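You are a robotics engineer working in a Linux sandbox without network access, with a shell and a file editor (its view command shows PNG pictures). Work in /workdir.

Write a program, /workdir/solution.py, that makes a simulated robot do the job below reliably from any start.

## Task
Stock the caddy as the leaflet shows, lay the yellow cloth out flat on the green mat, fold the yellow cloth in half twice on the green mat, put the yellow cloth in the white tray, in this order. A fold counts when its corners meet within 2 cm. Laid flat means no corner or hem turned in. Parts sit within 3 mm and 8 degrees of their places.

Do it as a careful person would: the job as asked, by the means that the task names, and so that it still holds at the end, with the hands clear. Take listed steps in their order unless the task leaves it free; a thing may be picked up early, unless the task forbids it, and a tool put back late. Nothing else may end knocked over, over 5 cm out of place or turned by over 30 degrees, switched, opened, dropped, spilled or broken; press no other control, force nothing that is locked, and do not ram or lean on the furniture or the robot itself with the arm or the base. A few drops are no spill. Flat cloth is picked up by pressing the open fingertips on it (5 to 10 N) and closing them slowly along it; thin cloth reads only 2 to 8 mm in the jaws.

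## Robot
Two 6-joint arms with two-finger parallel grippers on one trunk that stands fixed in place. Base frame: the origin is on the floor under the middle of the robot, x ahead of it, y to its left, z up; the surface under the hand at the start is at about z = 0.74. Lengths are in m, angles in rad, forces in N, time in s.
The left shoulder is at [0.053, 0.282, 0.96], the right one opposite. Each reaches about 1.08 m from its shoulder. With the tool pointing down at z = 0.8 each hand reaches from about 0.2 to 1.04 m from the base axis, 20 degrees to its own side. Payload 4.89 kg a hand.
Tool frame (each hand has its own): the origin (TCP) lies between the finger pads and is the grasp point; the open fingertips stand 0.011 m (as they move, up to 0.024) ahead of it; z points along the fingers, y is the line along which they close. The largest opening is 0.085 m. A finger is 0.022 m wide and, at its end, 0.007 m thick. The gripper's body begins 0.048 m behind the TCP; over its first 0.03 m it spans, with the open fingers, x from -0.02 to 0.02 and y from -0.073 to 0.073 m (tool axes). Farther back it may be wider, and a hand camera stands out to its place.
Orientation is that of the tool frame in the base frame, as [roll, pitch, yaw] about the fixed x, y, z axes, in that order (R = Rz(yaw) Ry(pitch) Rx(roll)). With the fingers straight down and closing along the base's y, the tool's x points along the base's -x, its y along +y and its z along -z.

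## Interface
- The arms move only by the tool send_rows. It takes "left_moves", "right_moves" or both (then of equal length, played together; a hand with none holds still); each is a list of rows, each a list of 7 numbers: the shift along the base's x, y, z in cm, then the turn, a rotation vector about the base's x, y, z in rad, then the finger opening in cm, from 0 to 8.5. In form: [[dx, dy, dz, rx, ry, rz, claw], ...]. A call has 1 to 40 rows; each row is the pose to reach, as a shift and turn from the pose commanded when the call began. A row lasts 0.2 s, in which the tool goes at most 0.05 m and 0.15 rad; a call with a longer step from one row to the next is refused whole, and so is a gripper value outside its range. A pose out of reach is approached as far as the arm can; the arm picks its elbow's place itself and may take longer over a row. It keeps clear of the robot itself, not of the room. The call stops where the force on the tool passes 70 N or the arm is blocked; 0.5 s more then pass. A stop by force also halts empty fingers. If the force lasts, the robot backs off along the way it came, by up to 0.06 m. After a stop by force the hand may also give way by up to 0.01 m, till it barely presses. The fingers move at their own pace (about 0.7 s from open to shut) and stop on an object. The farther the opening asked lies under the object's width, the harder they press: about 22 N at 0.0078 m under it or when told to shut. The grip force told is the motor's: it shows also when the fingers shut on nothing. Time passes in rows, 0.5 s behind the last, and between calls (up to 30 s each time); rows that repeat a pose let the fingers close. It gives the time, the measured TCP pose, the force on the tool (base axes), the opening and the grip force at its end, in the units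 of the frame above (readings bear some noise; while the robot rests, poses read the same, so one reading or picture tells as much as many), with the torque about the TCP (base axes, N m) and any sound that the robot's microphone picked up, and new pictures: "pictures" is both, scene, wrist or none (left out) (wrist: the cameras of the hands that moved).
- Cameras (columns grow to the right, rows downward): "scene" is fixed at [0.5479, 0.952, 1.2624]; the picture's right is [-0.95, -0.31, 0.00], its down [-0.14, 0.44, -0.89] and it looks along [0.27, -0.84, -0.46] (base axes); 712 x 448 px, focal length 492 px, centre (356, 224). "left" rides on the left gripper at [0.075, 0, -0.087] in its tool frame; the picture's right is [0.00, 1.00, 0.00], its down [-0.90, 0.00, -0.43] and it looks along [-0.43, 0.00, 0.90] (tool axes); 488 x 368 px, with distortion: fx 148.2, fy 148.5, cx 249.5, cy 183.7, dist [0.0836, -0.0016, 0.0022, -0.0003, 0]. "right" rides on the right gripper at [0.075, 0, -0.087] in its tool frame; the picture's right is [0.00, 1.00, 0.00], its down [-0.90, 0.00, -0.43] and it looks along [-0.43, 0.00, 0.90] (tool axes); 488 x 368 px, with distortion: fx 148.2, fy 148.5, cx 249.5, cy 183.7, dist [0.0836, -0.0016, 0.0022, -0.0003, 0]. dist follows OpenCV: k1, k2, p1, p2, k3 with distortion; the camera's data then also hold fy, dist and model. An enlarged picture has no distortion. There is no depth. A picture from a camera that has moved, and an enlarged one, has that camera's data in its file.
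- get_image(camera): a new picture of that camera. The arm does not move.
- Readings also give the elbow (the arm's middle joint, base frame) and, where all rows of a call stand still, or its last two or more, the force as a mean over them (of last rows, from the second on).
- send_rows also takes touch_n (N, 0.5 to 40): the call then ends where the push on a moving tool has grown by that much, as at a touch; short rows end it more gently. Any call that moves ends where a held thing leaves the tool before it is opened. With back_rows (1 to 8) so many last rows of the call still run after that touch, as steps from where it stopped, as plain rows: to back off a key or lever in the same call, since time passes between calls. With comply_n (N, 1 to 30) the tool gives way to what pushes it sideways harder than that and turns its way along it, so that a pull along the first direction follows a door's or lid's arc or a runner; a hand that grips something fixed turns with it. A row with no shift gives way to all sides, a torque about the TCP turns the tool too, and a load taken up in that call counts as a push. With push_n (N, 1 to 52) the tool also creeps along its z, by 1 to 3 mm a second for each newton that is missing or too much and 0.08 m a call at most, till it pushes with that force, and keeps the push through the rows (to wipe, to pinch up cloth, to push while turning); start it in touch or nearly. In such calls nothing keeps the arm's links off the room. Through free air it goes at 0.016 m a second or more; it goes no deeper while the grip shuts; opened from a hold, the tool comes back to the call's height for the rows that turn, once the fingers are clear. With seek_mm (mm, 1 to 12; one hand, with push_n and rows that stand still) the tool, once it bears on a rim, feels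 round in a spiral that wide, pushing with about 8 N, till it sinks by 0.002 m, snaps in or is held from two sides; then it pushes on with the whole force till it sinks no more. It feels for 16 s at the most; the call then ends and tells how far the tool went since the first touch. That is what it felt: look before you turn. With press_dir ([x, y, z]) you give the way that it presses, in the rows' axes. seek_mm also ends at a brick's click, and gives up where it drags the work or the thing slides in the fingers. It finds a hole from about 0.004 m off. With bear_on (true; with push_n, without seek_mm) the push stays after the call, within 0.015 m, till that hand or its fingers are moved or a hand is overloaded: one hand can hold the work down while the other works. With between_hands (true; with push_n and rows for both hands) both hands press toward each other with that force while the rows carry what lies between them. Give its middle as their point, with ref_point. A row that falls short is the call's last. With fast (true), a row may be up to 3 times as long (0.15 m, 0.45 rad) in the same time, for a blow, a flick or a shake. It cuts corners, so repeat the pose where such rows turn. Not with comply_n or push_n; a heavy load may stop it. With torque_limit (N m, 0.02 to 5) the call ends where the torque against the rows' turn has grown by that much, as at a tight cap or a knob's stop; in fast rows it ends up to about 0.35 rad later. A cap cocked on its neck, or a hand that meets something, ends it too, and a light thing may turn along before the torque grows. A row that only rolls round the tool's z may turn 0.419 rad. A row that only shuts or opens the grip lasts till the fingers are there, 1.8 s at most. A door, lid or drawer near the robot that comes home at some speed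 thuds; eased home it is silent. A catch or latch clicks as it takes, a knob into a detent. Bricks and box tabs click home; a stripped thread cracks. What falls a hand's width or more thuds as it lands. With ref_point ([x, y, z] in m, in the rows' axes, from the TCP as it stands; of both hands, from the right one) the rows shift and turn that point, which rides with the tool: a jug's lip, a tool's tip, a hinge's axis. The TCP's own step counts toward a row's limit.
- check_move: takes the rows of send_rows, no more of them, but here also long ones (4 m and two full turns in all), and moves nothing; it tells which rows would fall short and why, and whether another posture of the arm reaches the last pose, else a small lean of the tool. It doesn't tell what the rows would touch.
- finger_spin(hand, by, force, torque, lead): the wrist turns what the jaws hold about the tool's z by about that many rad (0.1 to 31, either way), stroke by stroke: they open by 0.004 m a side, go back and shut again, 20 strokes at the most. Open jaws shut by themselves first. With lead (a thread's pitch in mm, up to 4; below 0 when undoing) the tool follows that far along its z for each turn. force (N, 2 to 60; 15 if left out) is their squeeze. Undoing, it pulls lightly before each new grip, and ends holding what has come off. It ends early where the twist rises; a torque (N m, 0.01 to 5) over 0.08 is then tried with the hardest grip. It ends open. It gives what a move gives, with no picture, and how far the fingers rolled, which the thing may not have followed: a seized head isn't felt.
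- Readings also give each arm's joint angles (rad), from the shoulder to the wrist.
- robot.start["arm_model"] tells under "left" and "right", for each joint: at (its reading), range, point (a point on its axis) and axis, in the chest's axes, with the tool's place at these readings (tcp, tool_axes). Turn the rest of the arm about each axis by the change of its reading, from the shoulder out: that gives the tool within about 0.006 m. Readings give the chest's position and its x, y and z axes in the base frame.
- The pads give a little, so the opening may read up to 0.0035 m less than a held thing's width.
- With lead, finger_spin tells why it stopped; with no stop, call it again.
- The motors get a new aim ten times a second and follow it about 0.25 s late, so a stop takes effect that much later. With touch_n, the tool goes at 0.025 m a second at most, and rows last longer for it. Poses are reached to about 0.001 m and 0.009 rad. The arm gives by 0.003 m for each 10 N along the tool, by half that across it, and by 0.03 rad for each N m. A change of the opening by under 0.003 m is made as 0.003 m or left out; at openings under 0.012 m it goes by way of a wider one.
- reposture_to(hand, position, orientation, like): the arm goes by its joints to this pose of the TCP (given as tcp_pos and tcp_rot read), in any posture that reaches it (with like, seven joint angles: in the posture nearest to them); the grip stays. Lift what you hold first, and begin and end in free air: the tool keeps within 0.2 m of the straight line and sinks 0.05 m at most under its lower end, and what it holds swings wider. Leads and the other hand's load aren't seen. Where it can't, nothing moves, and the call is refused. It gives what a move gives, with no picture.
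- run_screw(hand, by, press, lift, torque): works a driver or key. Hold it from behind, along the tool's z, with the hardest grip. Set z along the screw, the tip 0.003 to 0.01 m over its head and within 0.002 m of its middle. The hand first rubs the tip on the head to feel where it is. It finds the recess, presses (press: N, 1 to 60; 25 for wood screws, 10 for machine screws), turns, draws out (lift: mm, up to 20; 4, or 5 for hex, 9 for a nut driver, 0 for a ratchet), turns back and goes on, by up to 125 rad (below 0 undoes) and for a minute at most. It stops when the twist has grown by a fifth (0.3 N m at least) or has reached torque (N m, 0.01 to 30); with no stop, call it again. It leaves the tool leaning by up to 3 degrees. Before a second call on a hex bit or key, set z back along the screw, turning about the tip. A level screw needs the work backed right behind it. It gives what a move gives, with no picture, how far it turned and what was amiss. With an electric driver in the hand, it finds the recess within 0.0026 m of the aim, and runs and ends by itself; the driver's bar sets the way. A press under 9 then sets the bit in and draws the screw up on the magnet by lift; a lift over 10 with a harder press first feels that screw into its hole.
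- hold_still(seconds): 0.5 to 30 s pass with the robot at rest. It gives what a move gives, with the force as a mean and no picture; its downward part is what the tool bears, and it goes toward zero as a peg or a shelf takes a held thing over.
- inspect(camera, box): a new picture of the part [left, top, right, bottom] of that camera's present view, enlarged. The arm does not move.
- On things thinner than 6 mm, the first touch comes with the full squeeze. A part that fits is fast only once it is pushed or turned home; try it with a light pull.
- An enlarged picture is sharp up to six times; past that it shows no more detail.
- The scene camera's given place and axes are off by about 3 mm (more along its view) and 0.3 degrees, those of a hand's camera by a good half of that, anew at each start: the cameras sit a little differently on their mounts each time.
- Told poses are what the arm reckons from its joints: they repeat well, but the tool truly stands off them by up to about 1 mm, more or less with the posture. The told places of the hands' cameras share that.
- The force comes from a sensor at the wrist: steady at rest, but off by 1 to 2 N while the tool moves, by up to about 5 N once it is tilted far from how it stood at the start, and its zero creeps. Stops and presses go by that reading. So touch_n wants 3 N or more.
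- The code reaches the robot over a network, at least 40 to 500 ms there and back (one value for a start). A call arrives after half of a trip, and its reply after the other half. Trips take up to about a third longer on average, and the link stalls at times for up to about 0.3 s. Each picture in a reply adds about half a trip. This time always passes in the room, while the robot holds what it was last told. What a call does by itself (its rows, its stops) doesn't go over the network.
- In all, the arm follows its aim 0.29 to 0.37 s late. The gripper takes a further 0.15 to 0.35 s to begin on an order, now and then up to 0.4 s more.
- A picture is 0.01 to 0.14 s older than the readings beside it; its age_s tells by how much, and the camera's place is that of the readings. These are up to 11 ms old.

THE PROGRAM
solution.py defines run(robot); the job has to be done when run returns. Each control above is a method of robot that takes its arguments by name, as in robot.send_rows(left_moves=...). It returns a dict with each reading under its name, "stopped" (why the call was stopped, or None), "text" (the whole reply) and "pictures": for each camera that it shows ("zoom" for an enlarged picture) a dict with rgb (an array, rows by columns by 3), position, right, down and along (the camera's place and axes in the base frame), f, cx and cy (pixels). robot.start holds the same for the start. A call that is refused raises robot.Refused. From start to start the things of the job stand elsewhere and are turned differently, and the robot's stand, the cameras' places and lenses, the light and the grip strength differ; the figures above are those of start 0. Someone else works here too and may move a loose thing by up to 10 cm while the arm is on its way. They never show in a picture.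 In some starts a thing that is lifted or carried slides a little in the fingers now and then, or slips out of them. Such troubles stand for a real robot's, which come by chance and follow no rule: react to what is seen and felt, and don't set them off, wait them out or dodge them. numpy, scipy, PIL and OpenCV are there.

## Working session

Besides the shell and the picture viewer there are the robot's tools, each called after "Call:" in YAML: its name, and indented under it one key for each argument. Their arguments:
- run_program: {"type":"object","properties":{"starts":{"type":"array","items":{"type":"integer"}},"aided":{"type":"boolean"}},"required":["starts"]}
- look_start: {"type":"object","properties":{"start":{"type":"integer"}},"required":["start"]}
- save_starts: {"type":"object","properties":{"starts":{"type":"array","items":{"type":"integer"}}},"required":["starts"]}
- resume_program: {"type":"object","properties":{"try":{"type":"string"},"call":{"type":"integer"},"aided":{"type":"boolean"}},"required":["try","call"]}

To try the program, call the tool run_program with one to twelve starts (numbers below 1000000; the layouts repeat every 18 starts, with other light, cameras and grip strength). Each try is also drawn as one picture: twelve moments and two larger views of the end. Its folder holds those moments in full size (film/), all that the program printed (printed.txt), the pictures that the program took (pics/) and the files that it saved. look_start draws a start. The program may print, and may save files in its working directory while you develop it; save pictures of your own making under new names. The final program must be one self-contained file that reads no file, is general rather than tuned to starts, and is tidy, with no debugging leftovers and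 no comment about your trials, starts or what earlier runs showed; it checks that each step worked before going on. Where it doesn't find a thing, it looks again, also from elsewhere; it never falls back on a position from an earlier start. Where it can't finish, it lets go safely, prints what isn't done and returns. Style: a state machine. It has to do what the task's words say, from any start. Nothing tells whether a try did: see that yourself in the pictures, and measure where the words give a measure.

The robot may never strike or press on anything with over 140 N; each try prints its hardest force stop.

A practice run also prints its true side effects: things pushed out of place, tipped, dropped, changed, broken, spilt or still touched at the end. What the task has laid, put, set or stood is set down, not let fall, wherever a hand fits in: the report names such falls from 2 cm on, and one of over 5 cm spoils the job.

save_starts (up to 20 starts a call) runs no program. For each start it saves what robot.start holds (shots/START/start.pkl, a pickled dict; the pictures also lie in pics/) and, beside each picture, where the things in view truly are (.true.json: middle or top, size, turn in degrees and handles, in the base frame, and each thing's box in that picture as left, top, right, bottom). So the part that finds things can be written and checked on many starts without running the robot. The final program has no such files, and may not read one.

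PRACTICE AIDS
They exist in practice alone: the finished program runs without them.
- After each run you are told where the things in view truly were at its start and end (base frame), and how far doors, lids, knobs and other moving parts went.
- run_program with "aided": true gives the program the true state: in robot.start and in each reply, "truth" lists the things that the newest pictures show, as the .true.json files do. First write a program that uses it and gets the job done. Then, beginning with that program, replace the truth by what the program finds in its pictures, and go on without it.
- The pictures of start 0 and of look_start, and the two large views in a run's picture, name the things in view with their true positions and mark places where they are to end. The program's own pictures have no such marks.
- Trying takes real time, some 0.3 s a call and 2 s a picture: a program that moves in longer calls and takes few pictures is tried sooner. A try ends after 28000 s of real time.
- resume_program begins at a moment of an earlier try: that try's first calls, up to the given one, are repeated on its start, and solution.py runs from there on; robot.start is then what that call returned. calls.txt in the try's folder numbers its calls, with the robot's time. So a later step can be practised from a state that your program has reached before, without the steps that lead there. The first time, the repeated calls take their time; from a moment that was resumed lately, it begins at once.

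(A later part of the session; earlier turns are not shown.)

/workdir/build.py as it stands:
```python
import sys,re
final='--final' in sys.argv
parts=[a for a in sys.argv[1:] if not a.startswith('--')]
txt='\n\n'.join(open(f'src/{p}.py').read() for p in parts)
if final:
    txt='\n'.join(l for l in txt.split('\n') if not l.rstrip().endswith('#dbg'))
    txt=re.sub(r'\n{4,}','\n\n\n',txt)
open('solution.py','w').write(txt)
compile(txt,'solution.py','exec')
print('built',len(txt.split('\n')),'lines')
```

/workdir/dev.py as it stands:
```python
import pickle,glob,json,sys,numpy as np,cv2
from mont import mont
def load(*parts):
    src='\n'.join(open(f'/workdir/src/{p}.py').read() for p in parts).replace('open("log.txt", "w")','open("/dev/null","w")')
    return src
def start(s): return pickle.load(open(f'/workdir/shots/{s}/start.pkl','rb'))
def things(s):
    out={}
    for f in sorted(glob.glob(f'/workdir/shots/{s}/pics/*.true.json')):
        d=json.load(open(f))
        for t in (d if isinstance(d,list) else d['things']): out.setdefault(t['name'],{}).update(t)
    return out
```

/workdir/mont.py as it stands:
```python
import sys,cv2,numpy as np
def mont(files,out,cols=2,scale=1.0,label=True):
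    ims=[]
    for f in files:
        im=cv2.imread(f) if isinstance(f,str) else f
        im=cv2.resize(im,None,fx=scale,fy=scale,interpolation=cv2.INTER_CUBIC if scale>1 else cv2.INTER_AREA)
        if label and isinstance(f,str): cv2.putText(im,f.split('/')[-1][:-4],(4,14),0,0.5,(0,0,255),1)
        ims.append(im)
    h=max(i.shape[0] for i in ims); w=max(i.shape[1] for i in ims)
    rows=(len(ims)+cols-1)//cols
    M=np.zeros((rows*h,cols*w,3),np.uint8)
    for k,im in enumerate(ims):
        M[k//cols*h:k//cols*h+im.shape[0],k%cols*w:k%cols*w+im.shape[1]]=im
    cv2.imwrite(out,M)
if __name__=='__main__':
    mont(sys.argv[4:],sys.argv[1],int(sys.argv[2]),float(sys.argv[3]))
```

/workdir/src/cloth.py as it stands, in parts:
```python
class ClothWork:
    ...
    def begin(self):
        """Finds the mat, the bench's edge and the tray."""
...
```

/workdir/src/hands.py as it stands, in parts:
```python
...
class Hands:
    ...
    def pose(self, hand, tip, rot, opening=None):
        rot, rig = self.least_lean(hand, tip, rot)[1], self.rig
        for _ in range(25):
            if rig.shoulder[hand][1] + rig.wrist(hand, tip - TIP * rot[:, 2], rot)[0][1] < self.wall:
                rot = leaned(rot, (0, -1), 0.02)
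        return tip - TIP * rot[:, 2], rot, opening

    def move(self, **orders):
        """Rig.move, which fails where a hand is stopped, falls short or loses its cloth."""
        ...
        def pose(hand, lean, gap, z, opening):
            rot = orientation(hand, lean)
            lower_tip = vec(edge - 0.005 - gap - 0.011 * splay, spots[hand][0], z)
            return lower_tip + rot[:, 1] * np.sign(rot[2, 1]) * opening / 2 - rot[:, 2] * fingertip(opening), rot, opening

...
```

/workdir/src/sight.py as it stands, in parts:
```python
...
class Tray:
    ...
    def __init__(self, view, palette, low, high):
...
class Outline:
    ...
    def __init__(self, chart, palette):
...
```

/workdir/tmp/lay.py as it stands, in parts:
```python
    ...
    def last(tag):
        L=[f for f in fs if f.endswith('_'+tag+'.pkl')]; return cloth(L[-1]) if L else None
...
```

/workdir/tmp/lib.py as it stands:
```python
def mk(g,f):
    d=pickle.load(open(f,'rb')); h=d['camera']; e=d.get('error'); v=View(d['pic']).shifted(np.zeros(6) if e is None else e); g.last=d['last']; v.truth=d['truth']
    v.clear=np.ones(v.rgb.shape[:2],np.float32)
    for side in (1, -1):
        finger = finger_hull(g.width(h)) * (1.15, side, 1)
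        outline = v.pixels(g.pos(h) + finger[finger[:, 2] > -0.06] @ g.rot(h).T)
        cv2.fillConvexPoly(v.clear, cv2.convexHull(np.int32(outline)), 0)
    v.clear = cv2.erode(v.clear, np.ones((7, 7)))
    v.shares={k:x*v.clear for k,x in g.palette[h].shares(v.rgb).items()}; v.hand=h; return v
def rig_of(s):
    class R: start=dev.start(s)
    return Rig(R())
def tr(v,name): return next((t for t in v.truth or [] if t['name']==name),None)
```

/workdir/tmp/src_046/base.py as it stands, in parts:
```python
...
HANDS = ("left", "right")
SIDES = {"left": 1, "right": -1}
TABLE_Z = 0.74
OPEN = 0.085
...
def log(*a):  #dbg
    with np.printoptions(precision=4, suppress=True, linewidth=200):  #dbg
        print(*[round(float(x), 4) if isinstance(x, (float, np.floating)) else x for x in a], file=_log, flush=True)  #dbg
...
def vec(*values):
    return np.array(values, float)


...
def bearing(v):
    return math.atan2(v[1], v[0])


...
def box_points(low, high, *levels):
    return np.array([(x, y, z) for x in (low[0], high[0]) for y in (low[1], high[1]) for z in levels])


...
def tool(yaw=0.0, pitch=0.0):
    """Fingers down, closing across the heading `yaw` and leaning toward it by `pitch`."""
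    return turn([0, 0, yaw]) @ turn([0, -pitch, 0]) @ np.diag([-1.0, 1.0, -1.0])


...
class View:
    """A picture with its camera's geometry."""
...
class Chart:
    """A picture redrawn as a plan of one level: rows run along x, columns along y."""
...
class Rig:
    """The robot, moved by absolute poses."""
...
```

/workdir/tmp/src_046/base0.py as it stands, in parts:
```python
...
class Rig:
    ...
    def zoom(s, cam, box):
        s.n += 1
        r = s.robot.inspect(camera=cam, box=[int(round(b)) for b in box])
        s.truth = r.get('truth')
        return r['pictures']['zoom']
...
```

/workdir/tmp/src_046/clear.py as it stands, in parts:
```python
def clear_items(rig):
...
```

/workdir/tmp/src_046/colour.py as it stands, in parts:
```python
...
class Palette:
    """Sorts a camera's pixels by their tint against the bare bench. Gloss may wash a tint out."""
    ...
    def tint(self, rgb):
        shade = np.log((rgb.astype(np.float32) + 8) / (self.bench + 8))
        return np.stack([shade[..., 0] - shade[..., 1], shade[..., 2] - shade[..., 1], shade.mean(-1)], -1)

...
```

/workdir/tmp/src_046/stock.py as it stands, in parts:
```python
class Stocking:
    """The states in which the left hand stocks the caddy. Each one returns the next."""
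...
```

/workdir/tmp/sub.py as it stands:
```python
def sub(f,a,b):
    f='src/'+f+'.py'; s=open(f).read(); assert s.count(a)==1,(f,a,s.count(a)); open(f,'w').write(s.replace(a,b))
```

View /workdir/tmp/m.png

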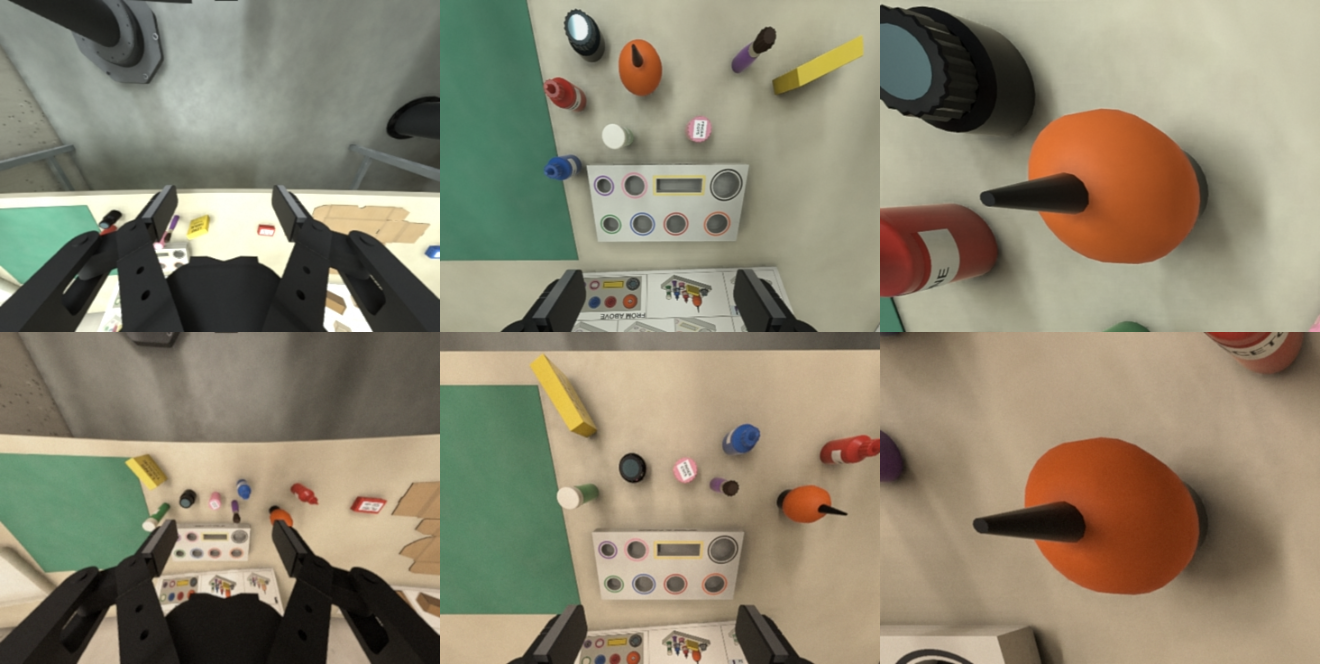

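```bash
cd /workdir && cat > tmp/g8.py <<'EOF'
import sys; sys.path.insert(0,'.')
import dev, numpy as np, glob, re, json
exec(dev.load('base','colour','items','stock')); exec(open('tmp/lib.py').read())
np.set_printoptions(precision=2,suppress=True,linewidth=200)
def mode(rgb):
    pixels=rgb[::3,::3].reshape(-1,3).astype(np.float32)
    pixels=pixels[pixels.min(1)>80]
    bench=np.median(pixels,0)
    for radius in (0.3,0.15,0.1):
        bench=np.median(pixels[np.abs(np.log(pixels/bench)).max(1)<radius],0)
    return bench
A=[];B=[]
for d in sorted(glob.glob('runs/044_start*')+glob.glob('runs/041_start*')):
    s=int(d.split('start')[1]); g=rig_of(s); row=[]
    for hand,tag,k,L in (('left','survey',1,A),('right','findtray',0,B),('right','seek',0,[])):
        fs=sorted(glob.glob(f'{d}/z*_{tag}.pkl'))
        if len(fs)<=k: continue
        v=mk(g,fs[k]); b=mode(v.rgb); t=g.palette[hand].tint(b); row+=[b,t]; L.append(t)
    # brightness of the bench in the working pictures against old and new reference
    P=g.palette['left']; b=mode(mk(g,sorted(glob.glob(f'{d}/z*_survey.pkl'))[1]).rgb)
    w=np.array([P.tint(mode(mk(g,f).rgb))[2] for f in sorted(glob.glob(f'{d}/z*_top.pkl'))[:5]])
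    print(s,*row,w.mean().round(2),(w-P.tint(b)[2]).mean().round(2))
print(np.mean(A,0),np.std(A,0),np.mean(B,0),np.std(B,0))
EOF
python3 tmp/g8.py
```

```text
1 [191. 174. 139.] [ 0.   -0.   -0.18] [209. 201. 171.] [-0.02  0.02  0.02] [165. 158. 135.] [-0.02  0.03 -0.2 ] -0.11 0.08
10 [152. 143. 128.] [-0.07  0.08 -0.23] [189. 174. 147.] [-0.02  0.03  0.04] [154.5 143.  122. ] [-0.02  0.04 -0.15] -0.02 0.21
12 [218. 204. 168.] [-0.02 -0.02  0.13] 0.09 -0.05
13 [166. 153. 119.] [-0.   -0.03  0.  ] [161. 150. 120.] [-0.01 -0.01 -0.24] [158. 147. 117.] [-0.   -0.01 -0.26] 0.0 -0.0
15 [176. 162. 136.] [-0.03 -0.02 -0.03] [194. 174. 146.] [-0.01  0.01 -0.16] [146. 129. 107.] [ 0.01  0.   -0.44] 0.09 0.13
16 [131. 130. 122.] [-0.06  0.1  -0.4 ] [154. 140. 118.] [-0.02  0.02 -0.16] [146. 133. 112.] [-0.03  0.02 -0.21] -0.26 0.14
2 [149. 144. 126.] [-0.   -0.02 -0.08] [156. 151. 132.] [-0.01  0.01 -0.21] [138. 132. 117.] [ 0.    0.02 -0.33] -0.09 -0.01
4 [186. 174. 145.] [-0.03  0.   -0.03] [154. 143. 116.] [-0.02  0.03 -0.15] [155. 144. 116.] [-0.02  0.02 -0.14] -0.04 -0.01
5 [158. 151. 130.] [-0.01  0.01 -0.09] [167. 155. 133.] [-0.04  0.04 -0.07] [161. 149. 127.] [-0.03  0.04 -0.11] -0.1 -0.0
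7 [158. 158. 139.] [-0.01 -0.01  0.04] [133. 129. 112.] [-0.02  0.02 -0.15] [143. 139. 121.] [-0.02  0.02 -0.08] -0.02 -0.05
8 [198. 189. 163.] [-0.03 -0.    0.02] [205. 200. 177.] [-0.04  0.12  0.04] [160. 156. 138.] [-0.04  0.12 -0.2 ] 0.05 0.03
9 [196. 173. 144.] [-0.02 -0.02 -0.04] [201. 178. 149.] [-0.02  0.04  0.06] [143. 126. 106.] [-0.01  0.05 -0.26] -0.09 -0.05
18 [184. 182. 156.] [-0.03  0.1   0.1 ] 0.09 -0.01
19 [183. 162. 132.] [-0.   -0.01 -0.05] [188. 182. 161.] [-0.01  0.02 -0.01] [146. 141. 124.] [-0.01  0.02 -0.26] 0.03 0.08
20 [191. 169. 136.] [-0.02 -0.01 -0.08] [166. 156. 135.] [-0.02  0.01 -0.06] [148. 140. 121.] [-0.03  0.01 -0.17] -0.18 -0.09
21 [176. 162. 133.] [-0.01 -0.   -0.06] [191. 178. 150.] [-0.03  0.03 -0.04] [157. 146. 122.] [-0.03  0.02 -0.23] -0.04 0.02
22 [179. 174. 150.] [-0.02 -0.   -0.03] [100.  98.  87.] [-0.01  0.02 -0.1 ] [98. 96. 85.] [-0.01  0.01 -0.12] -0.07 -0.05
23 [160. 160. 156.] [-0.06  0.09 -0.17] [173. 163. 147.] [-0.03  0.05 -0.1 ] [141. 132. 121.] [-0.02  0.07 -0.29] -0.11 0.06
24 [191. 171. 136.] [-0.01  0.   -0.04] [171. 161. 135.] [-0.02  0.02 -0.16] [145. 136. 114.] [-0.02  0.02 -0.32] -0.06 -0.02
25 [142. 134. 121.] [-0.07  0.08 -0.19] [158. 147. 123.] [-0.01  0.02 -0.22] [160. 149. 125.] [-0.01  0.02 -0.2 ] 0.02 0.2
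26 [208. 192. 161.] [-0.02 -0.01 -0.07] [173. 158. 132.] [-0.03  0.05 -0.02] [157. 143. 119.] [-0.03  0.04 -0.11] -0.12 -0.05
27 [174. 162. 131.] [-0.01 -0.02 -0.1 ] [201. 184. 153.] [-0.02  0.02 -0.16] [159. 145. 120.] [-0.02  0.02 -0.39] 0.1 0.19
28 [180. 162. 133.] [-0.01  0.02  0.06] [157. 141. 113.] [-0.03  0.03 -0.19] [157. 141. 112.] [-0.03  0.02 -0.2 ] -0.02 -0.08
29 [163. 151. 133.] [-0.01 -0.02 -0.09] [155. 154. 141.] [-0.01  0.01 -0.13] [140. 138. 125.] [-0.    0.   -0.24] -0.02 0.08
[-0.02  0.01 -0.07] [0.02 0.04 0.11] [-0.02  0.03 -0.1 ] [0.01 0.02 0.09]
```

```bash
cd /workdir && python3 - <<'EOF'
import sys; sys.path.insert(0,'tmp')
from sub import sub
sub('colour','''    def __init__(self, view, side):
        ys = sorted((0.2 * side, 0.55 * side))
        pixels = Chart(view, (0.66, ys[0]), (1.0, ys[1]), TABLE_Z, 0.003).rgb.reshape(-1, 3)
        self.bench = np.median(pixels[pixels.min(1) > 45], 0).astype(np.float32)
''','''    def __init__(self):
        self.bench = None

    def learn(self, view, side):
        """Takes the bench's colour from the front of it, on one side of the mat."""
        ys = sorted((0.23 * side, 0.55 * side))
        pixels = Chart(view, (0.66, ys[0]), (0.86, ys[1]), TABLE_Z, 0.003).rgb.reshape(-1, 3)
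        pale = pixels.min(1) > np.maximum(0.6 * pixels.max(1), 45)
        self.bench = np.median(pixels[pale], 0).astype(np.float32)
        log('PALETTE', side, self.bench, pale.mean())  #dbg
''')
sub('base','''        self.palette = {h: Palette(self.lens[h], SIDES[h]) for h in HANDS}
''','''        self.palette = {h: Palette() for h in HANDS}
        for h in HANDS:  #dbg
            try: self.palette[h].learn(self.lens[h], SIDES[h])  #dbg
            except Exception: pass  #dbg
''')
sub('base','''    def camera(self, hand, pos=None, rot=None):
        """The hand's camera, without a picture, at the present or a given pose."""
        pos, rot = (self.pos(hand), self.rot(hand)) if pos is None else (pos, rot)
''','''
    def learn_colours(self):
        self.move(**{h: [(vec(0.68, SIDES[h] * 0.32, 1.02), tool(), OPEN)] for h in HANDS}, hold=1, pictures="wrist")
        for hand, side in SIDES.items():
            self.palette[hand].learn(View(self.last["pictures"][hand]), side)

    def camera(self, hand):
        """The hand's camera as it stands, without a picture."""
        pos, rot = self.pos(hand), self.rot(hand)
''')
sub('stock','''    def begin(self):
        self.rig.move(right''','''    def begin(self):
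        self.rig.learn_colours()
        self.rig.move(right''')
sub('stock','''        if self.item and self.calibrated:
            self.item.doubtful = True
        return self.survey''','''        if self.item and self.calibrated:
            self.item.doubtful = True
        return self.survey if self.calibrated else self.begin''')
sub('exp24','    clear_items(rig)','    rig.learn_colours(); clear_items(rig)')
sub('main','PATIENCE = 1  #dbg','PATIENCE = 2  #dbg')
EOF
grep -n "\.camera(" src/{base,colour,items,stock,sight,hands,cloth}.py | cut -c1-150
python3 - <<'EOF'
import sys; sys.path.insert(0,'/workdir')
import dev, numpy as np
for s in range(30):
    st=dev.start(s); print(s, st['left_tcp_pos'], st['right_tcp_pos'], end=' | ' if s%2==0 else '\n')
EOF
```

```text
src/base.py:305:        view = self.scene if camera == "scene" else self.camera(camera)
0 [0.541, 0.2611, 1.0227] [0.6758, -0.2925, 1.0228] | 1 [0.5142, 0.2227, 1.0801] [0.6072, -0.2282, 0.9982]
2 [0.7129, 0.355, 1.0126] [0.5881, -0.3095, 1.0344] | 3 [0.5366, 0.1622, 1.0221] [0.4995, -0.2537, 1.0878]
4 [0.5328, 0.1763, 1.0202] [0.5992, -0.3013, 0.9896] | 5 [0.402, 0.5909, 0.9886] [0.5112, -0.2296, 1.0613]
6 [0.6477, 0.3294, 1.0715] [0.5568, -0.2306, 1.0772] | 7 [0.6031, 0.2102, 1.012] [0.6222, -0.3007, 1.0302]
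8 [0.5444, 0.1329, 1.0279] [0.568, -0.2973, 0.9971] | 9 [0.6009, 0.2322, 1.0235] [0.5635, -0.2071, 1.0529]
10 [0.5421, 0.1417, 1.056] [0.6565, -0.3469, 1.0008] | 11 [0.5158, 0.22, 1.0212] [0.5694, -0.2342, 1.0002]
12 [0.5736, 0.1896, 1.0765] [0.5543, -0.2611, 1.0313] | 13 [0.6304, 0.2685, 1.061] [0.5382, -0.1587, 1.0388]
14 [0.5211, 0.2068, 1.0673] [0.6824, -0.2765, 1.0467] | 15 [0.6433, 0.316, 0.9922] [0.6745, -0.2159, 1.0433]
16 [0.4177, 0.5809, 0.9978] [0.5849, -0.3372, 1.0333] | 17 [0.6182, 0.2925, 1.0813] [0.5844, -0.1989, 1.0117]
18 [0.3904, 0.6125, 1.0199] [0.5314, -0.1787, 1.0417] | 19 [0.6998, 0.389, 0.9989] [0.6551, -0.2967, 1.0121]
20 [0.6272, 0.3325, 1.0885] [0.6384, -0.272, 1.0297] | 21 [0.5221, 0.2058, 1.044] [0.673, -0.3587, 1.0108]
22 [0.5969, 0.2812, 1.0024] [0.646, -0.3156, 1.0491] | 23 [0.416, 0.5877, 1.1286] [0.5462, -0.2983, 1.0188]
24 [0.5728, 0.2957, 1.0693] [0.6262, -0.2383, 1.0624] | 25 [0.6548, 0.2193, 1.0621] [0.5371, -0.1591, 1.055]
26 [0.6339, 0.2303, 1.0347] [0.5202, -0.2085, 1.0599] | 27 [0.7175, 0.3253, 1.0041] [0.5972, -0.2329, 1.0736]
28 [0.6829, 0.2052, 0.9946] [0.6101, -0.3031, 1.0689] | 29 [0.5152, 0.2204, 1.0358] [0.7013, -0.322, 1.0262]
```

```bash
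cd /workdir && python3 - <<'EOF'
import sys; sys.path.insert(0,'tmp')
from sub import sub
sub('colour','0.6 * pixels.max(1)','0.5 * pixels.max(1)')
EOF
cat > src/exp29.py <<'EOF'


def run(robot):
    log('WALL', time.time())
    rig = Rig(robot)
    job = Stocking(rig)
    job.begin()
    rig.move(right=[(vec(0.85, -0.3, 1.02), tool(0, 0.3), OPEN)], left=[(vec(0.72, 0.3, 1.02), tool(), OPEN)])
    rig.zoom('right', box_points((0.7, -0.5), (1.2, 0), 0.74), 'findtray')
    rig.zoom('left', box_points((0.55, 0.0), (1.0, 0.6), 0.74), 'survey')
    log('WALL', time.time())
EOF
python3 build.py base colour items stock sight hands cloth main exp29
```

```text
built 1841 lines
```

Call:
run_program:
  starts: [18,5,8]
  aided: true

```text
start 18: the program ran to its end; ended at 7 s after 5 calls; force stops 0; side effects: none; picture: runs/048_start18/film.png
truly, at the start (base frame, m): air blower middle [0.714, 0.305, 0.802], turned -87.0 degrees; acetone dropper middle [0.736, 0.206, 0.785], turned 82.0 degrees; alcohol dropper middle [0.827, 0.185, 0.785], turned 103.0 degrees; swab tube middle [0.786, 0.275, 0.787], turned 131.0 degrees; inspection loupe middle [0.674, 0.237, 0.763], turned -80.0 degrees; lens tissue pack middle [0.709, 0.521, 0.771], turned 114.0 degrees; finger cot tub middle [0.777, 0.381, 0.765], turned -3.0 degrees; lens brush middle [0.696, 0.436, 0.786], turned -100.0 degrees; yellow cloth middle [0.731, -0.386, 0.759], its own corners [[0.697, -0.3, 0.741], [0.743, -0.351, 0.741], [0.735, -0.356, 0.778], [0.627, -0.472, 0.741]], 29% lying open; green mat top [0.82, -0.02, 0.742], turned -90.0 degrees; white tray top [0.999, -0.338, 0.744], turned -70.0 degrees
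truly, at the end (base frame, m): air blower middle [0.714, 0.305, 0.802], turned -87.0 degrees; acetone dropper middle [0.736, 0.206, 0.785], turned 82.0 degrees; alcohol dropper middle [0.827, 0.185, 0.785], turned 103.0 degrees; swab tube middle [0.786, 0.275, 0.787], turned 131.0 degrees; inspection loupe middle [0.674, 0.237, 0.763], turned -80.0 degrees; lens tissue pack middle [0.709, 0.521, 0.771], turned 114.0 degrees; finger cot tub middle [0.777, 0.381, 0.765], turned -3.0 degrees; lens brush middle [0.696, 0.436, 0.786], turned -100.0 degrees; yellow cloth middle [0.731, -0.386, 0.759], its own corners [[0.697, -0.3, 0.741], [0.743, -0.351, 0.741], [0.735, -0.356, 0.778], [0.627, -0.472, 0.741]], 29% lying open; green mat top [0.82, -0.02, 0.742], turned -90.0 degrees; white tray top [0.999, -0.338, 0.744], turned -70.0 degrees; white tray middle [0.999, -0.338, 0.752], turned -70.0 degrees; cleaning caddy middle [0.89, 0.34, 0.754], turned -90.0 degrees; leaflet middle [1.128, 0.355, 0.873], turned -88.0 degrees

start 5: the program ran to its end; ended at 7 s after 5 calls; force stops 0; side effects: none; picture: runs/048_start5/film.png
truly, at the start (base frame, m): air blower middle [0.781, 0.209, 0.802], turned -16.0 degrees; acetone dropper middle [0.707, 0.46, 0.785], turned -130.0 degrees; alcohol dropper middle [0.695, 0.191, 0.785], turned 140.0 degrees; swab tube middle [0.823, 0.289, 0.787], turned 0.0 degrees; inspection loupe middle [0.771, 0.308, 0.763], turned -100.0 degrees; lens tissue pack middle [0.785, 0.409, 0.771], turned 47.0 degrees; finger cot tub middle [0.786, 0.14, 0.765], turned -67.0 degrees; lens brush middle [0.689, 0.284, 0.786], turned -109.0 degrees; yellow cloth middle [0.771, -0.395, 0.758], its own corners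 [[0.725, -0.301, 0.741], [0.796, -0.323, 0.744], [0.807, -0.346, 0.767], [0.696, -0.52, 0.741]], 31% lying open; green mat top [0.87, -0.07, 0.742], turned -90.0 degrees; white tray top [1.092, -0.367, 0.744], turned -68.0 degrees
truly, at the end (base frame, m): air blower middle [0.781, 0.209, 0.802], turned -16.0 degrees; acetone dropper middle [0.707, 0.46, 0.785], turned -130.0 degrees; alcohol dropper middle [0.695, 0.191, 0.785], turned 140.0 degrees; swab tube middle [0.823, 0.289, 0.787], turned 0.0 degrees; inspection loupe middle [0.771, 0.308, 0.763], turned -100.0 degrees; lens tissue pack middle [0.785, 0.409, 0.771], turned 47.0 degrees; finger cot tub middle [0.786, 0.14, 0.765], turned -67.0 degrees; lens brush middle [0.689, 0.284, 0.786], turned -109.0 degrees; yellow cloth middle [0.771, -0.395, 0.758], its own corners [[0.725, -0.301, 0.741], [0.796, -0.323, 0.744], [0.807, -0.346, 0.767], [0.696, -0.52, 0.741]], 31% lying open; green mat top [0.87, -0.07, 0.742], turned -90.0 degrees; white tray top [1.092, -0.367, 0.744], turned -68.0 degrees; cleaning caddy middle [0.94, 0.29, 0.754], turned -90.0 degrees; white tray middle [1.092, -0.367, 0.752], turned -68.0 degrees

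start 8: the program ran to its end; ended at 7 s after 5 calls; force stops 0; side effects: none; picture: runs/048_start8/film.png
truly, at the start (base frame, m): air blower middle [0.771, 0.219, 0.802], turned -117.0 degrees; acetone dropper middle [0.771, 0.43, 0.785], turned -159.0 degrees; alcohol dropper middle [0.758, 0.141, 0.785], turned -93.0 degrees; swab tube middle [0.733, 0.493, 0.787], turned -97.0 degrees; inspection loupe middle [0.654, 0.203, 0.763], turned -70.0 degrees; lens tissue pack middle [0.618, 0.311, 0.771], turned 104.0 degrees; finger cot tub middle [0.683, 0.374, 0.765], turned -55.0 degrees; lens brush middle [0.764, 0.288, 0.786], turned -69.0 degrees; yellow cloth middle [0.733, -0.369, 0.759], its own corners [[0.694, -0.279, 0.741], [0.772, -0.318, 0.742], [0.783, -0.343, 0.754], [0.63, -0.43, 0.741]], 28% lying open; green mat top [0.82, -0.07, 0.742], turned -90.0 degrees; white tray top [0.958, -0.396, 0.744], turned -89.0 degrees
truly, at the end (base frame, m): air blower middle [0.771, 0.219, 0.802], turned -117.0 degrees; acetone dropper middle [0.771, 0.43, 0.785], turned -159.0 degrees; alcohol dropper middle [0.758, 0.141, 0.785], turned -93.0 degrees; swab tube middle [0.733, 0.493, 0.787], turned -97.0 degrees; inspection loupe middle [0.654, 0.203, 0.763], turned -70.0 degrees; lens tissue pack middle [0.618, 0.311, 0.771], turned 104.0 degrees; finger cot tub middle [0.683, 0.374, 0.765], turned -55.0 degrees; lens brush middle [0.764, 0.288, 0.786], turned -69.0 degrees; yellow cloth middle [0.733, -0.369, 0.759], its own corners [[0.694, -0.279, 0.741], [0.772, -0.318, 0.742], [0.783, -0.343, 0.754], [0.63, -0.43, 0.741]], 28% lying open; green mat top [0.82, -0.07, 0.742], turned -90.0 degrees; white tray top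 [0.958, -0.396, 0.744], turned -89.0 degrees; white tray middle [0.958, -0.396, 0.752], turned -89.0 degrees; cleaning caddy middle [0.89, 0.29, 0.754], turned -90.0 degrees; leaflet middle [1.123, 0.267, 0.873], turned -87.0 degrees
```

Call:
run_program:
  starts: [16,23,26]
  aided: true

```text
start 16: the program ran to its end; ended at 8 s after 5 calls; force stops 0; side effects: none; picture: runs/049_start16/film.png
truly, at the start (base frame, m): air blower middle [0.794, 0.257, 0.802], turned -64.0 degrees; acetone dropper middle [0.699, 0.428, 0.785], turned -167.0 degrees; alcohol dropper middle [0.662, 0.134, 0.785], turned -87.0 degrees; swab tube middle [0.783, 0.162, 0.787], turned 123.0 degrees; inspection loupe middle [0.707, 0.202, 0.763], turned -107.0 degrees; lens tissue pack middle [0.778, 0.399, 0.771], turned -89.0 degrees; finger cot tub middle [0.715, 0.139, 0.765], turned -90.0 degrees; lens brush middle [0.727, 0.345, 0.786], turned -80.0 degrees; yellow cloth middle [0.775, -0.428, 0.759], its own corners [[0.732, -0.338, 0.746], [0.802, -0.37, 0.741], [0.82, -0.393, 0.755], [0.683, -0.495, 0.744]], 27% lying open; green mat top [0.87, -0.07, 0.742], turned -90.0 degrees; white tray top [0.998, -0.416, 0.744], turned -94.0 degrees
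truly, at the end (base frame, m): air blower middle [0.794, 0.257, 0.802], turned -64.0 degrees; acetone dropper middle [0.699, 0.428, 0.785], turned -167.0 degrees; alcohol dropper middle [0.662, 0.134, 0.785], turned -87.0 degrees; swab tube middle [0.783, 0.162, 0.787], turned 123.0 degrees; inspection loupe middle [0.707, 0.202, 0.763], turned -107.0 degrees; lens tissue pack middle [0.778, 0.399, 0.771], turned -89.0 degrees; finger cot tub middle [0.715, 0.139, 0.765], turned -90.0 degrees; lens brush middle [0.727, 0.345, 0.786], turned -80.0 degrees; yellow cloth middle [0.775, -0.428, 0.759], its own corners [[0.732, -0.338, 0.746], [0.802, -0.37, 0.741], [0.82, -0.393, 0.755], [0.683, -0.495, 0.744]], 27% lying open; green mat top [0.87, -0.07, 0.742], turned -90.0 degrees; white tray top [0.998, -0.416, 0.744], turned -94.0 degrees; white tray middle [0.998, -0.416, 0.752], turned -94.0 degrees; cleaning caddy middle [0.94, 0.29, 0.754], turned -90.0 degrees

start 23: the program ran to its end; ended at 9 s after 5 calls; force stops 0; side effects: none; picture: runs/049_start23/film.png
truly, at the start (base frame, m): air blower middle [0.781, 0.209, 0.802], turned -16.0 degrees; acetone dropper middle [0.707, 0.46, 0.785], turned -130.0 degrees; alcohol dropper middle [0.695, 0.191, 0.785], turned 140.0 degrees; swab tube middle [0.823, 0.289, 0.787], turned 0.0 degrees; inspection loupe middle [0.771, 0.308, 0.763], turned -100.0 degrees; lens tissue pack middle [0.785, 0.409, 0.771], turned 47.0 degrees; finger cot tub middle [0.786, 0.14, 0.765], turned -67.0 degrees; lens brush middle [0.689, 0.284, 0.786], turned -109.0 degrees; yellow cloth middle [0.771, -0.395, 0.758], its own corners [[0.725, -0.301, 0.741], [0.796, -0.323, 0.744], [0.807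, -0.346, 0.767], [0.696, -0.52, 0.741]], 31% lying open; green mat top [0.87, -0.07, 0.742], turned -90.0 degrees; white tray top [1.092, -0.367, 0.744], turned -68.0 degrees
truly, at the end (base frame, m): air blower middle [0.781, 0.209, 0.802], turned -16.0 degrees; acetone dropper middle [0.707, 0.46, 0.785], turned -130.0 degrees; alcohol dropper middle [0.695, 0.191, 0.785], turned 140.0 degrees; swab tube middle [0.823, 0.289, 0.787], turned 0.0 degrees; inspection loupe middle [0.771, 0.308, 0.763], turned -100.0 degrees; lens tissue pack middle [0.785, 0.409, 0.771], turned 47.0 degrees; finger cot tub middle [0.786, 0.14, 0.765], turned -67.0 degrees; lens brush middle [0.689, 0.284, 0.786], turned -109.0 degrees; yellow cloth middle [0.771, -0.395, 0.758], its own corners [[0.725, -0.301, 0.741], [0.796, -0.323, 0.744], [0.807, -0.346, 0.767], [0.696, -0.52, 0.741]], 31% lying open; green mat top [0.87, -0.07, 0.742], turned -90.0 degrees; white tray top [1.092, -0.367, 0.744], turned -68.0 degrees; cleaning caddy middle [0.94, 0.29, 0.754], turned -90.0 degrees; white tray middle [1.092, -0.367, 0.752], turned -68.0 degrees

start 26: the program ran to its end; ended at 8 s after 5 calls; force stops 0; side effects: none; picture: runs/049_start26/film.png
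truly, at the start (base frame, m): air blower middle [0.771, 0.219, 0.802], turned -117.0 degrees; acetone dropper middle [0.771, 0.43, 0.785], turned -159.0 degrees; alcohol dropper middle [0.758, 0.141, 0.785], turned -93.0 degrees; swab tube middle [0.733, 0.493, 0.787], turned -97.0 degrees; inspection loupe middle [0.654, 0.203, 0.763], turned -70.0 degrees; lens tissue pack middle [0.618, 0.311, 0.771], turned 104.0 degrees; finger cot tub middle [0.683, 0.374, 0.765], turned -55.0 degrees; lens brush middle [0.764, 0.288, 0.786], turned -69.0 degrees; yellow cloth middle [0.733, -0.369, 0.759], its own corners [[0.694, -0.279, 0.741], [0.772, -0.318, 0.742], [0.783, -0.343, 0.754], [0.63, -0.43, 0.741]], 28% lying open; green mat top [0.82, -0.07, 0.742], turned -90.0 degrees; white tray top [0.958, -0.396, 0.744], turned -89.0 degrees; cleaning caddy middle [0.89, 0.29, 0.754], turned -90.0 degrees
truly, at the end (base frame, m): air blower middle [0.771, 0.219, 0.802], turned -117.0 degrees; acetone dropper middle [0.771, 0.43, 0.785], turned -159.0 degrees; alcohol dropper middle [0.758, 0.141, 0.785], turned -93.0 degrees; swab tube middle [0.733, 0.493, 0.787], turned -97.0 degrees; inspection loupe middle [0.654, 0.203, 0.763], turned -70.0 degrees; lens tissue pack middle [0.618, 0.311, 0.771], turned 104.0 degrees; finger cot tub middle [0.683, 0.374, 0.765], turned -55.0 degrees; lens brush middle [0.764, 0.288, 0.786], turned -69.0 degrees; yellow cloth middle [0.733, -0.369, 0.759], its own corners [[0.694, -0.279, 0.741], [0.772, -0.318, 0.742], [0.783, -0.343, 0.754], [0.63, -0.43, 0.741]], 28% lying open; green mat top [0.82, -0.07, 0.742], turned -90.0 degrees; white tray top [0.958, -0.396, 0.744], turned -89.0 degrees; white tray middle [0.958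, -0.396, 0.752], turned -89.0 degrees; cleaning caddy middle [0.89, 0.29, 0.754], turned -90.0 degrees; leaflet middle [1.123, 0.267, 0.873], turned -87.0 degrees
```

```bash
cd /workdir; grep -H "WALL\|PALETTE" runs/048_*/log.txt runs/049_*/log.txt | cut -c6-100; cat > tmp/g9.py <<'EOF'
import sys; sys.path.insert(0,'.')
import dev, numpy as np, glob, re, json
exec(dev.load('base','colour','items','stock')); exec(open('tmp/lib.py').read())
np.set_printoptions(precision=2,suppress=True,linewidth=200)
for d in sorted(glob.glob('runs/04[89]_start*')):
    s=int(d.split('start')[1]); g=rig_of(s); L=re.findall(r'PALETTE (-?1) \[(.*?)\]',open(d+'/log.txt').read())[-2:]
    for (side,b),h,tag,reg in zip(L,HANDS,('survey','findtray'),(((0.67,0.45),(0.75,0.58)),((0.85,-0.28),(0.9,-0.24)))):
        g.palette[h].bench=np.float32(b.split()); v=mk(g,glob.glob(f'{d}/z*_{tag}.pkl')[0])
        print(s,h,np.median(g.palette[h].tint(Chart(v,*reg,TABLE_Z).rgb).reshape(-1,3),0),end='  ')
    print()
EOF
python3 tmp/g9.py
```

```text
048_start18/log.txt:WALL 1798413704.456
048_start18/log.txt:PALETTE 1 [189. 183. 156.] 0.6969
048_start18/log.txt:PALETTE -1 [220. 213. 180.] 0.6122
048_start18/log.txt:PALETTE 1 [195. 190. 163.] 0.9043
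048_start18/log.txt:PALETTE -1 [195. 187. 158.] 0.626
048_start18/log.txt:WALL 1798413718.45
048_start5/log.txt:WALL 1798413705.7343
048_start5/log.txt:PALETTE 1 [181. 172. 148.] 0.5005
048_start5/log.txt:PALETTE -1 [193. 178. 150.] 0.599
048_start5/log.txt:PALETTE 1 [167. 159. 136.] 0.913
048_start5/log.txt:PALETTE -1 [210. 193. 161.] 0.5932
048_start5/log.txt:WALL 1798413718.498
048_start8/log.txt:WALL 1798413700.9397
048_start8/log.txt:PALETTE 1 [195. 183. 157.] 0.8598
048_start8/log.txt:PALETTE -1 [196. 188. 156.] 0.5712
048_start8/log.txt:PALETTE 1 [202. 191. 165.] 0.9686
048_start8/log.txt:PALETTE -1 [187. 180. 154.] 0.656
048_start8/log.txt:WALL 1798413711.4704
049_start16/log.txt:WALL 1798413773.1489
049_start16/log.txt:PALETTE 1 [221. 207. 178.] 0.528
049_start16/log.txt:PALETTE -1 [188. 170. 140.] 0.639
049_start16/log.txt:PALETTE 1 [203. 189. 163.] 0.856
049_start16/log.txt:PALETTE -1 [159. 143. 117.] 0.6421
049_start16/log.txt:WALL 1798413786.5024
049_start23/log.txt:WALL 1798413772.2524
049_start23/log.txt:PALETTE 1 [205. 192. 171.] 0.6683
049_start23/log.txt:PALETTE -1 [196. 184. 162.] 0.5953
049_start23/log.txt:PALETTE 1 [200. 188. 167.] 0.9226
049_start23/log.txt:PALETTE -1 [185. 172. 151.] 0.6076
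049_start23/log.txt:WALL 1798413788.0039
049_start26/log.txt:WALL 1798413770.5474
049_start26/log.txt:PALETTE 1 [224. 205. 173.] 0.952
049_start26/log.txt:PALETTE -1 [180. 164. 134.] 0.5977
049_start26/log.txt:PALETTE 1 [219. 202. 169.] 0.9713
049_start26/log.txt:PALETTE -1 [197. 179. 146.] 0.6465
049_start26/log.txt:WALL 1798413784.6352
18 left [ 0.02 -0.05 -0.37]  18 right [-0.01 -0.01 -0.43]  
5 left [ 0.01 -0.01 -0.14]  5 right [ 0.   -0.04 -0.4 ]  
8 left [-0.01 -0.03 -0.2 ]  8 right [-0.   -0.04 -0.5 ]  
16 left [-0.   -0.01 -0.15]  16 right [ 0.01 -0.04 -0.31]  
23 left [ 0.   -0.    0.03]  23 right [-0.01 -0.03 -0.26]  
26 left [-0.   -0.02 -0.16]  26 right [ 0.   -0.03 -0.56]  
```

```bash
cd /workdir && python3 - <<'EOF'
import sys; sys.path.insert(0,'tmp')
from sub import sub
sub('cloth','''        spot, rot = corner[-1, -1] + 0.026 * behind, tool(bearing(-behind))
''','''        spot, rot = corner[-1, -1] + 0.026 * behind, tool(bearing(-behind))
        if int(self.rig.robot.start["left_tcp_pos"][0] * 1e4) % 3: spot = spot - 0.006 * behind; log('SHALLOW')  #dbg
''')
sub('main','PATIENCE = 2  #dbg','PATIENCE = 1  #dbg')
EOF
python3 build.py base colour sight hands cloth main clear exp24
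```

```text
built 1174 lines
```

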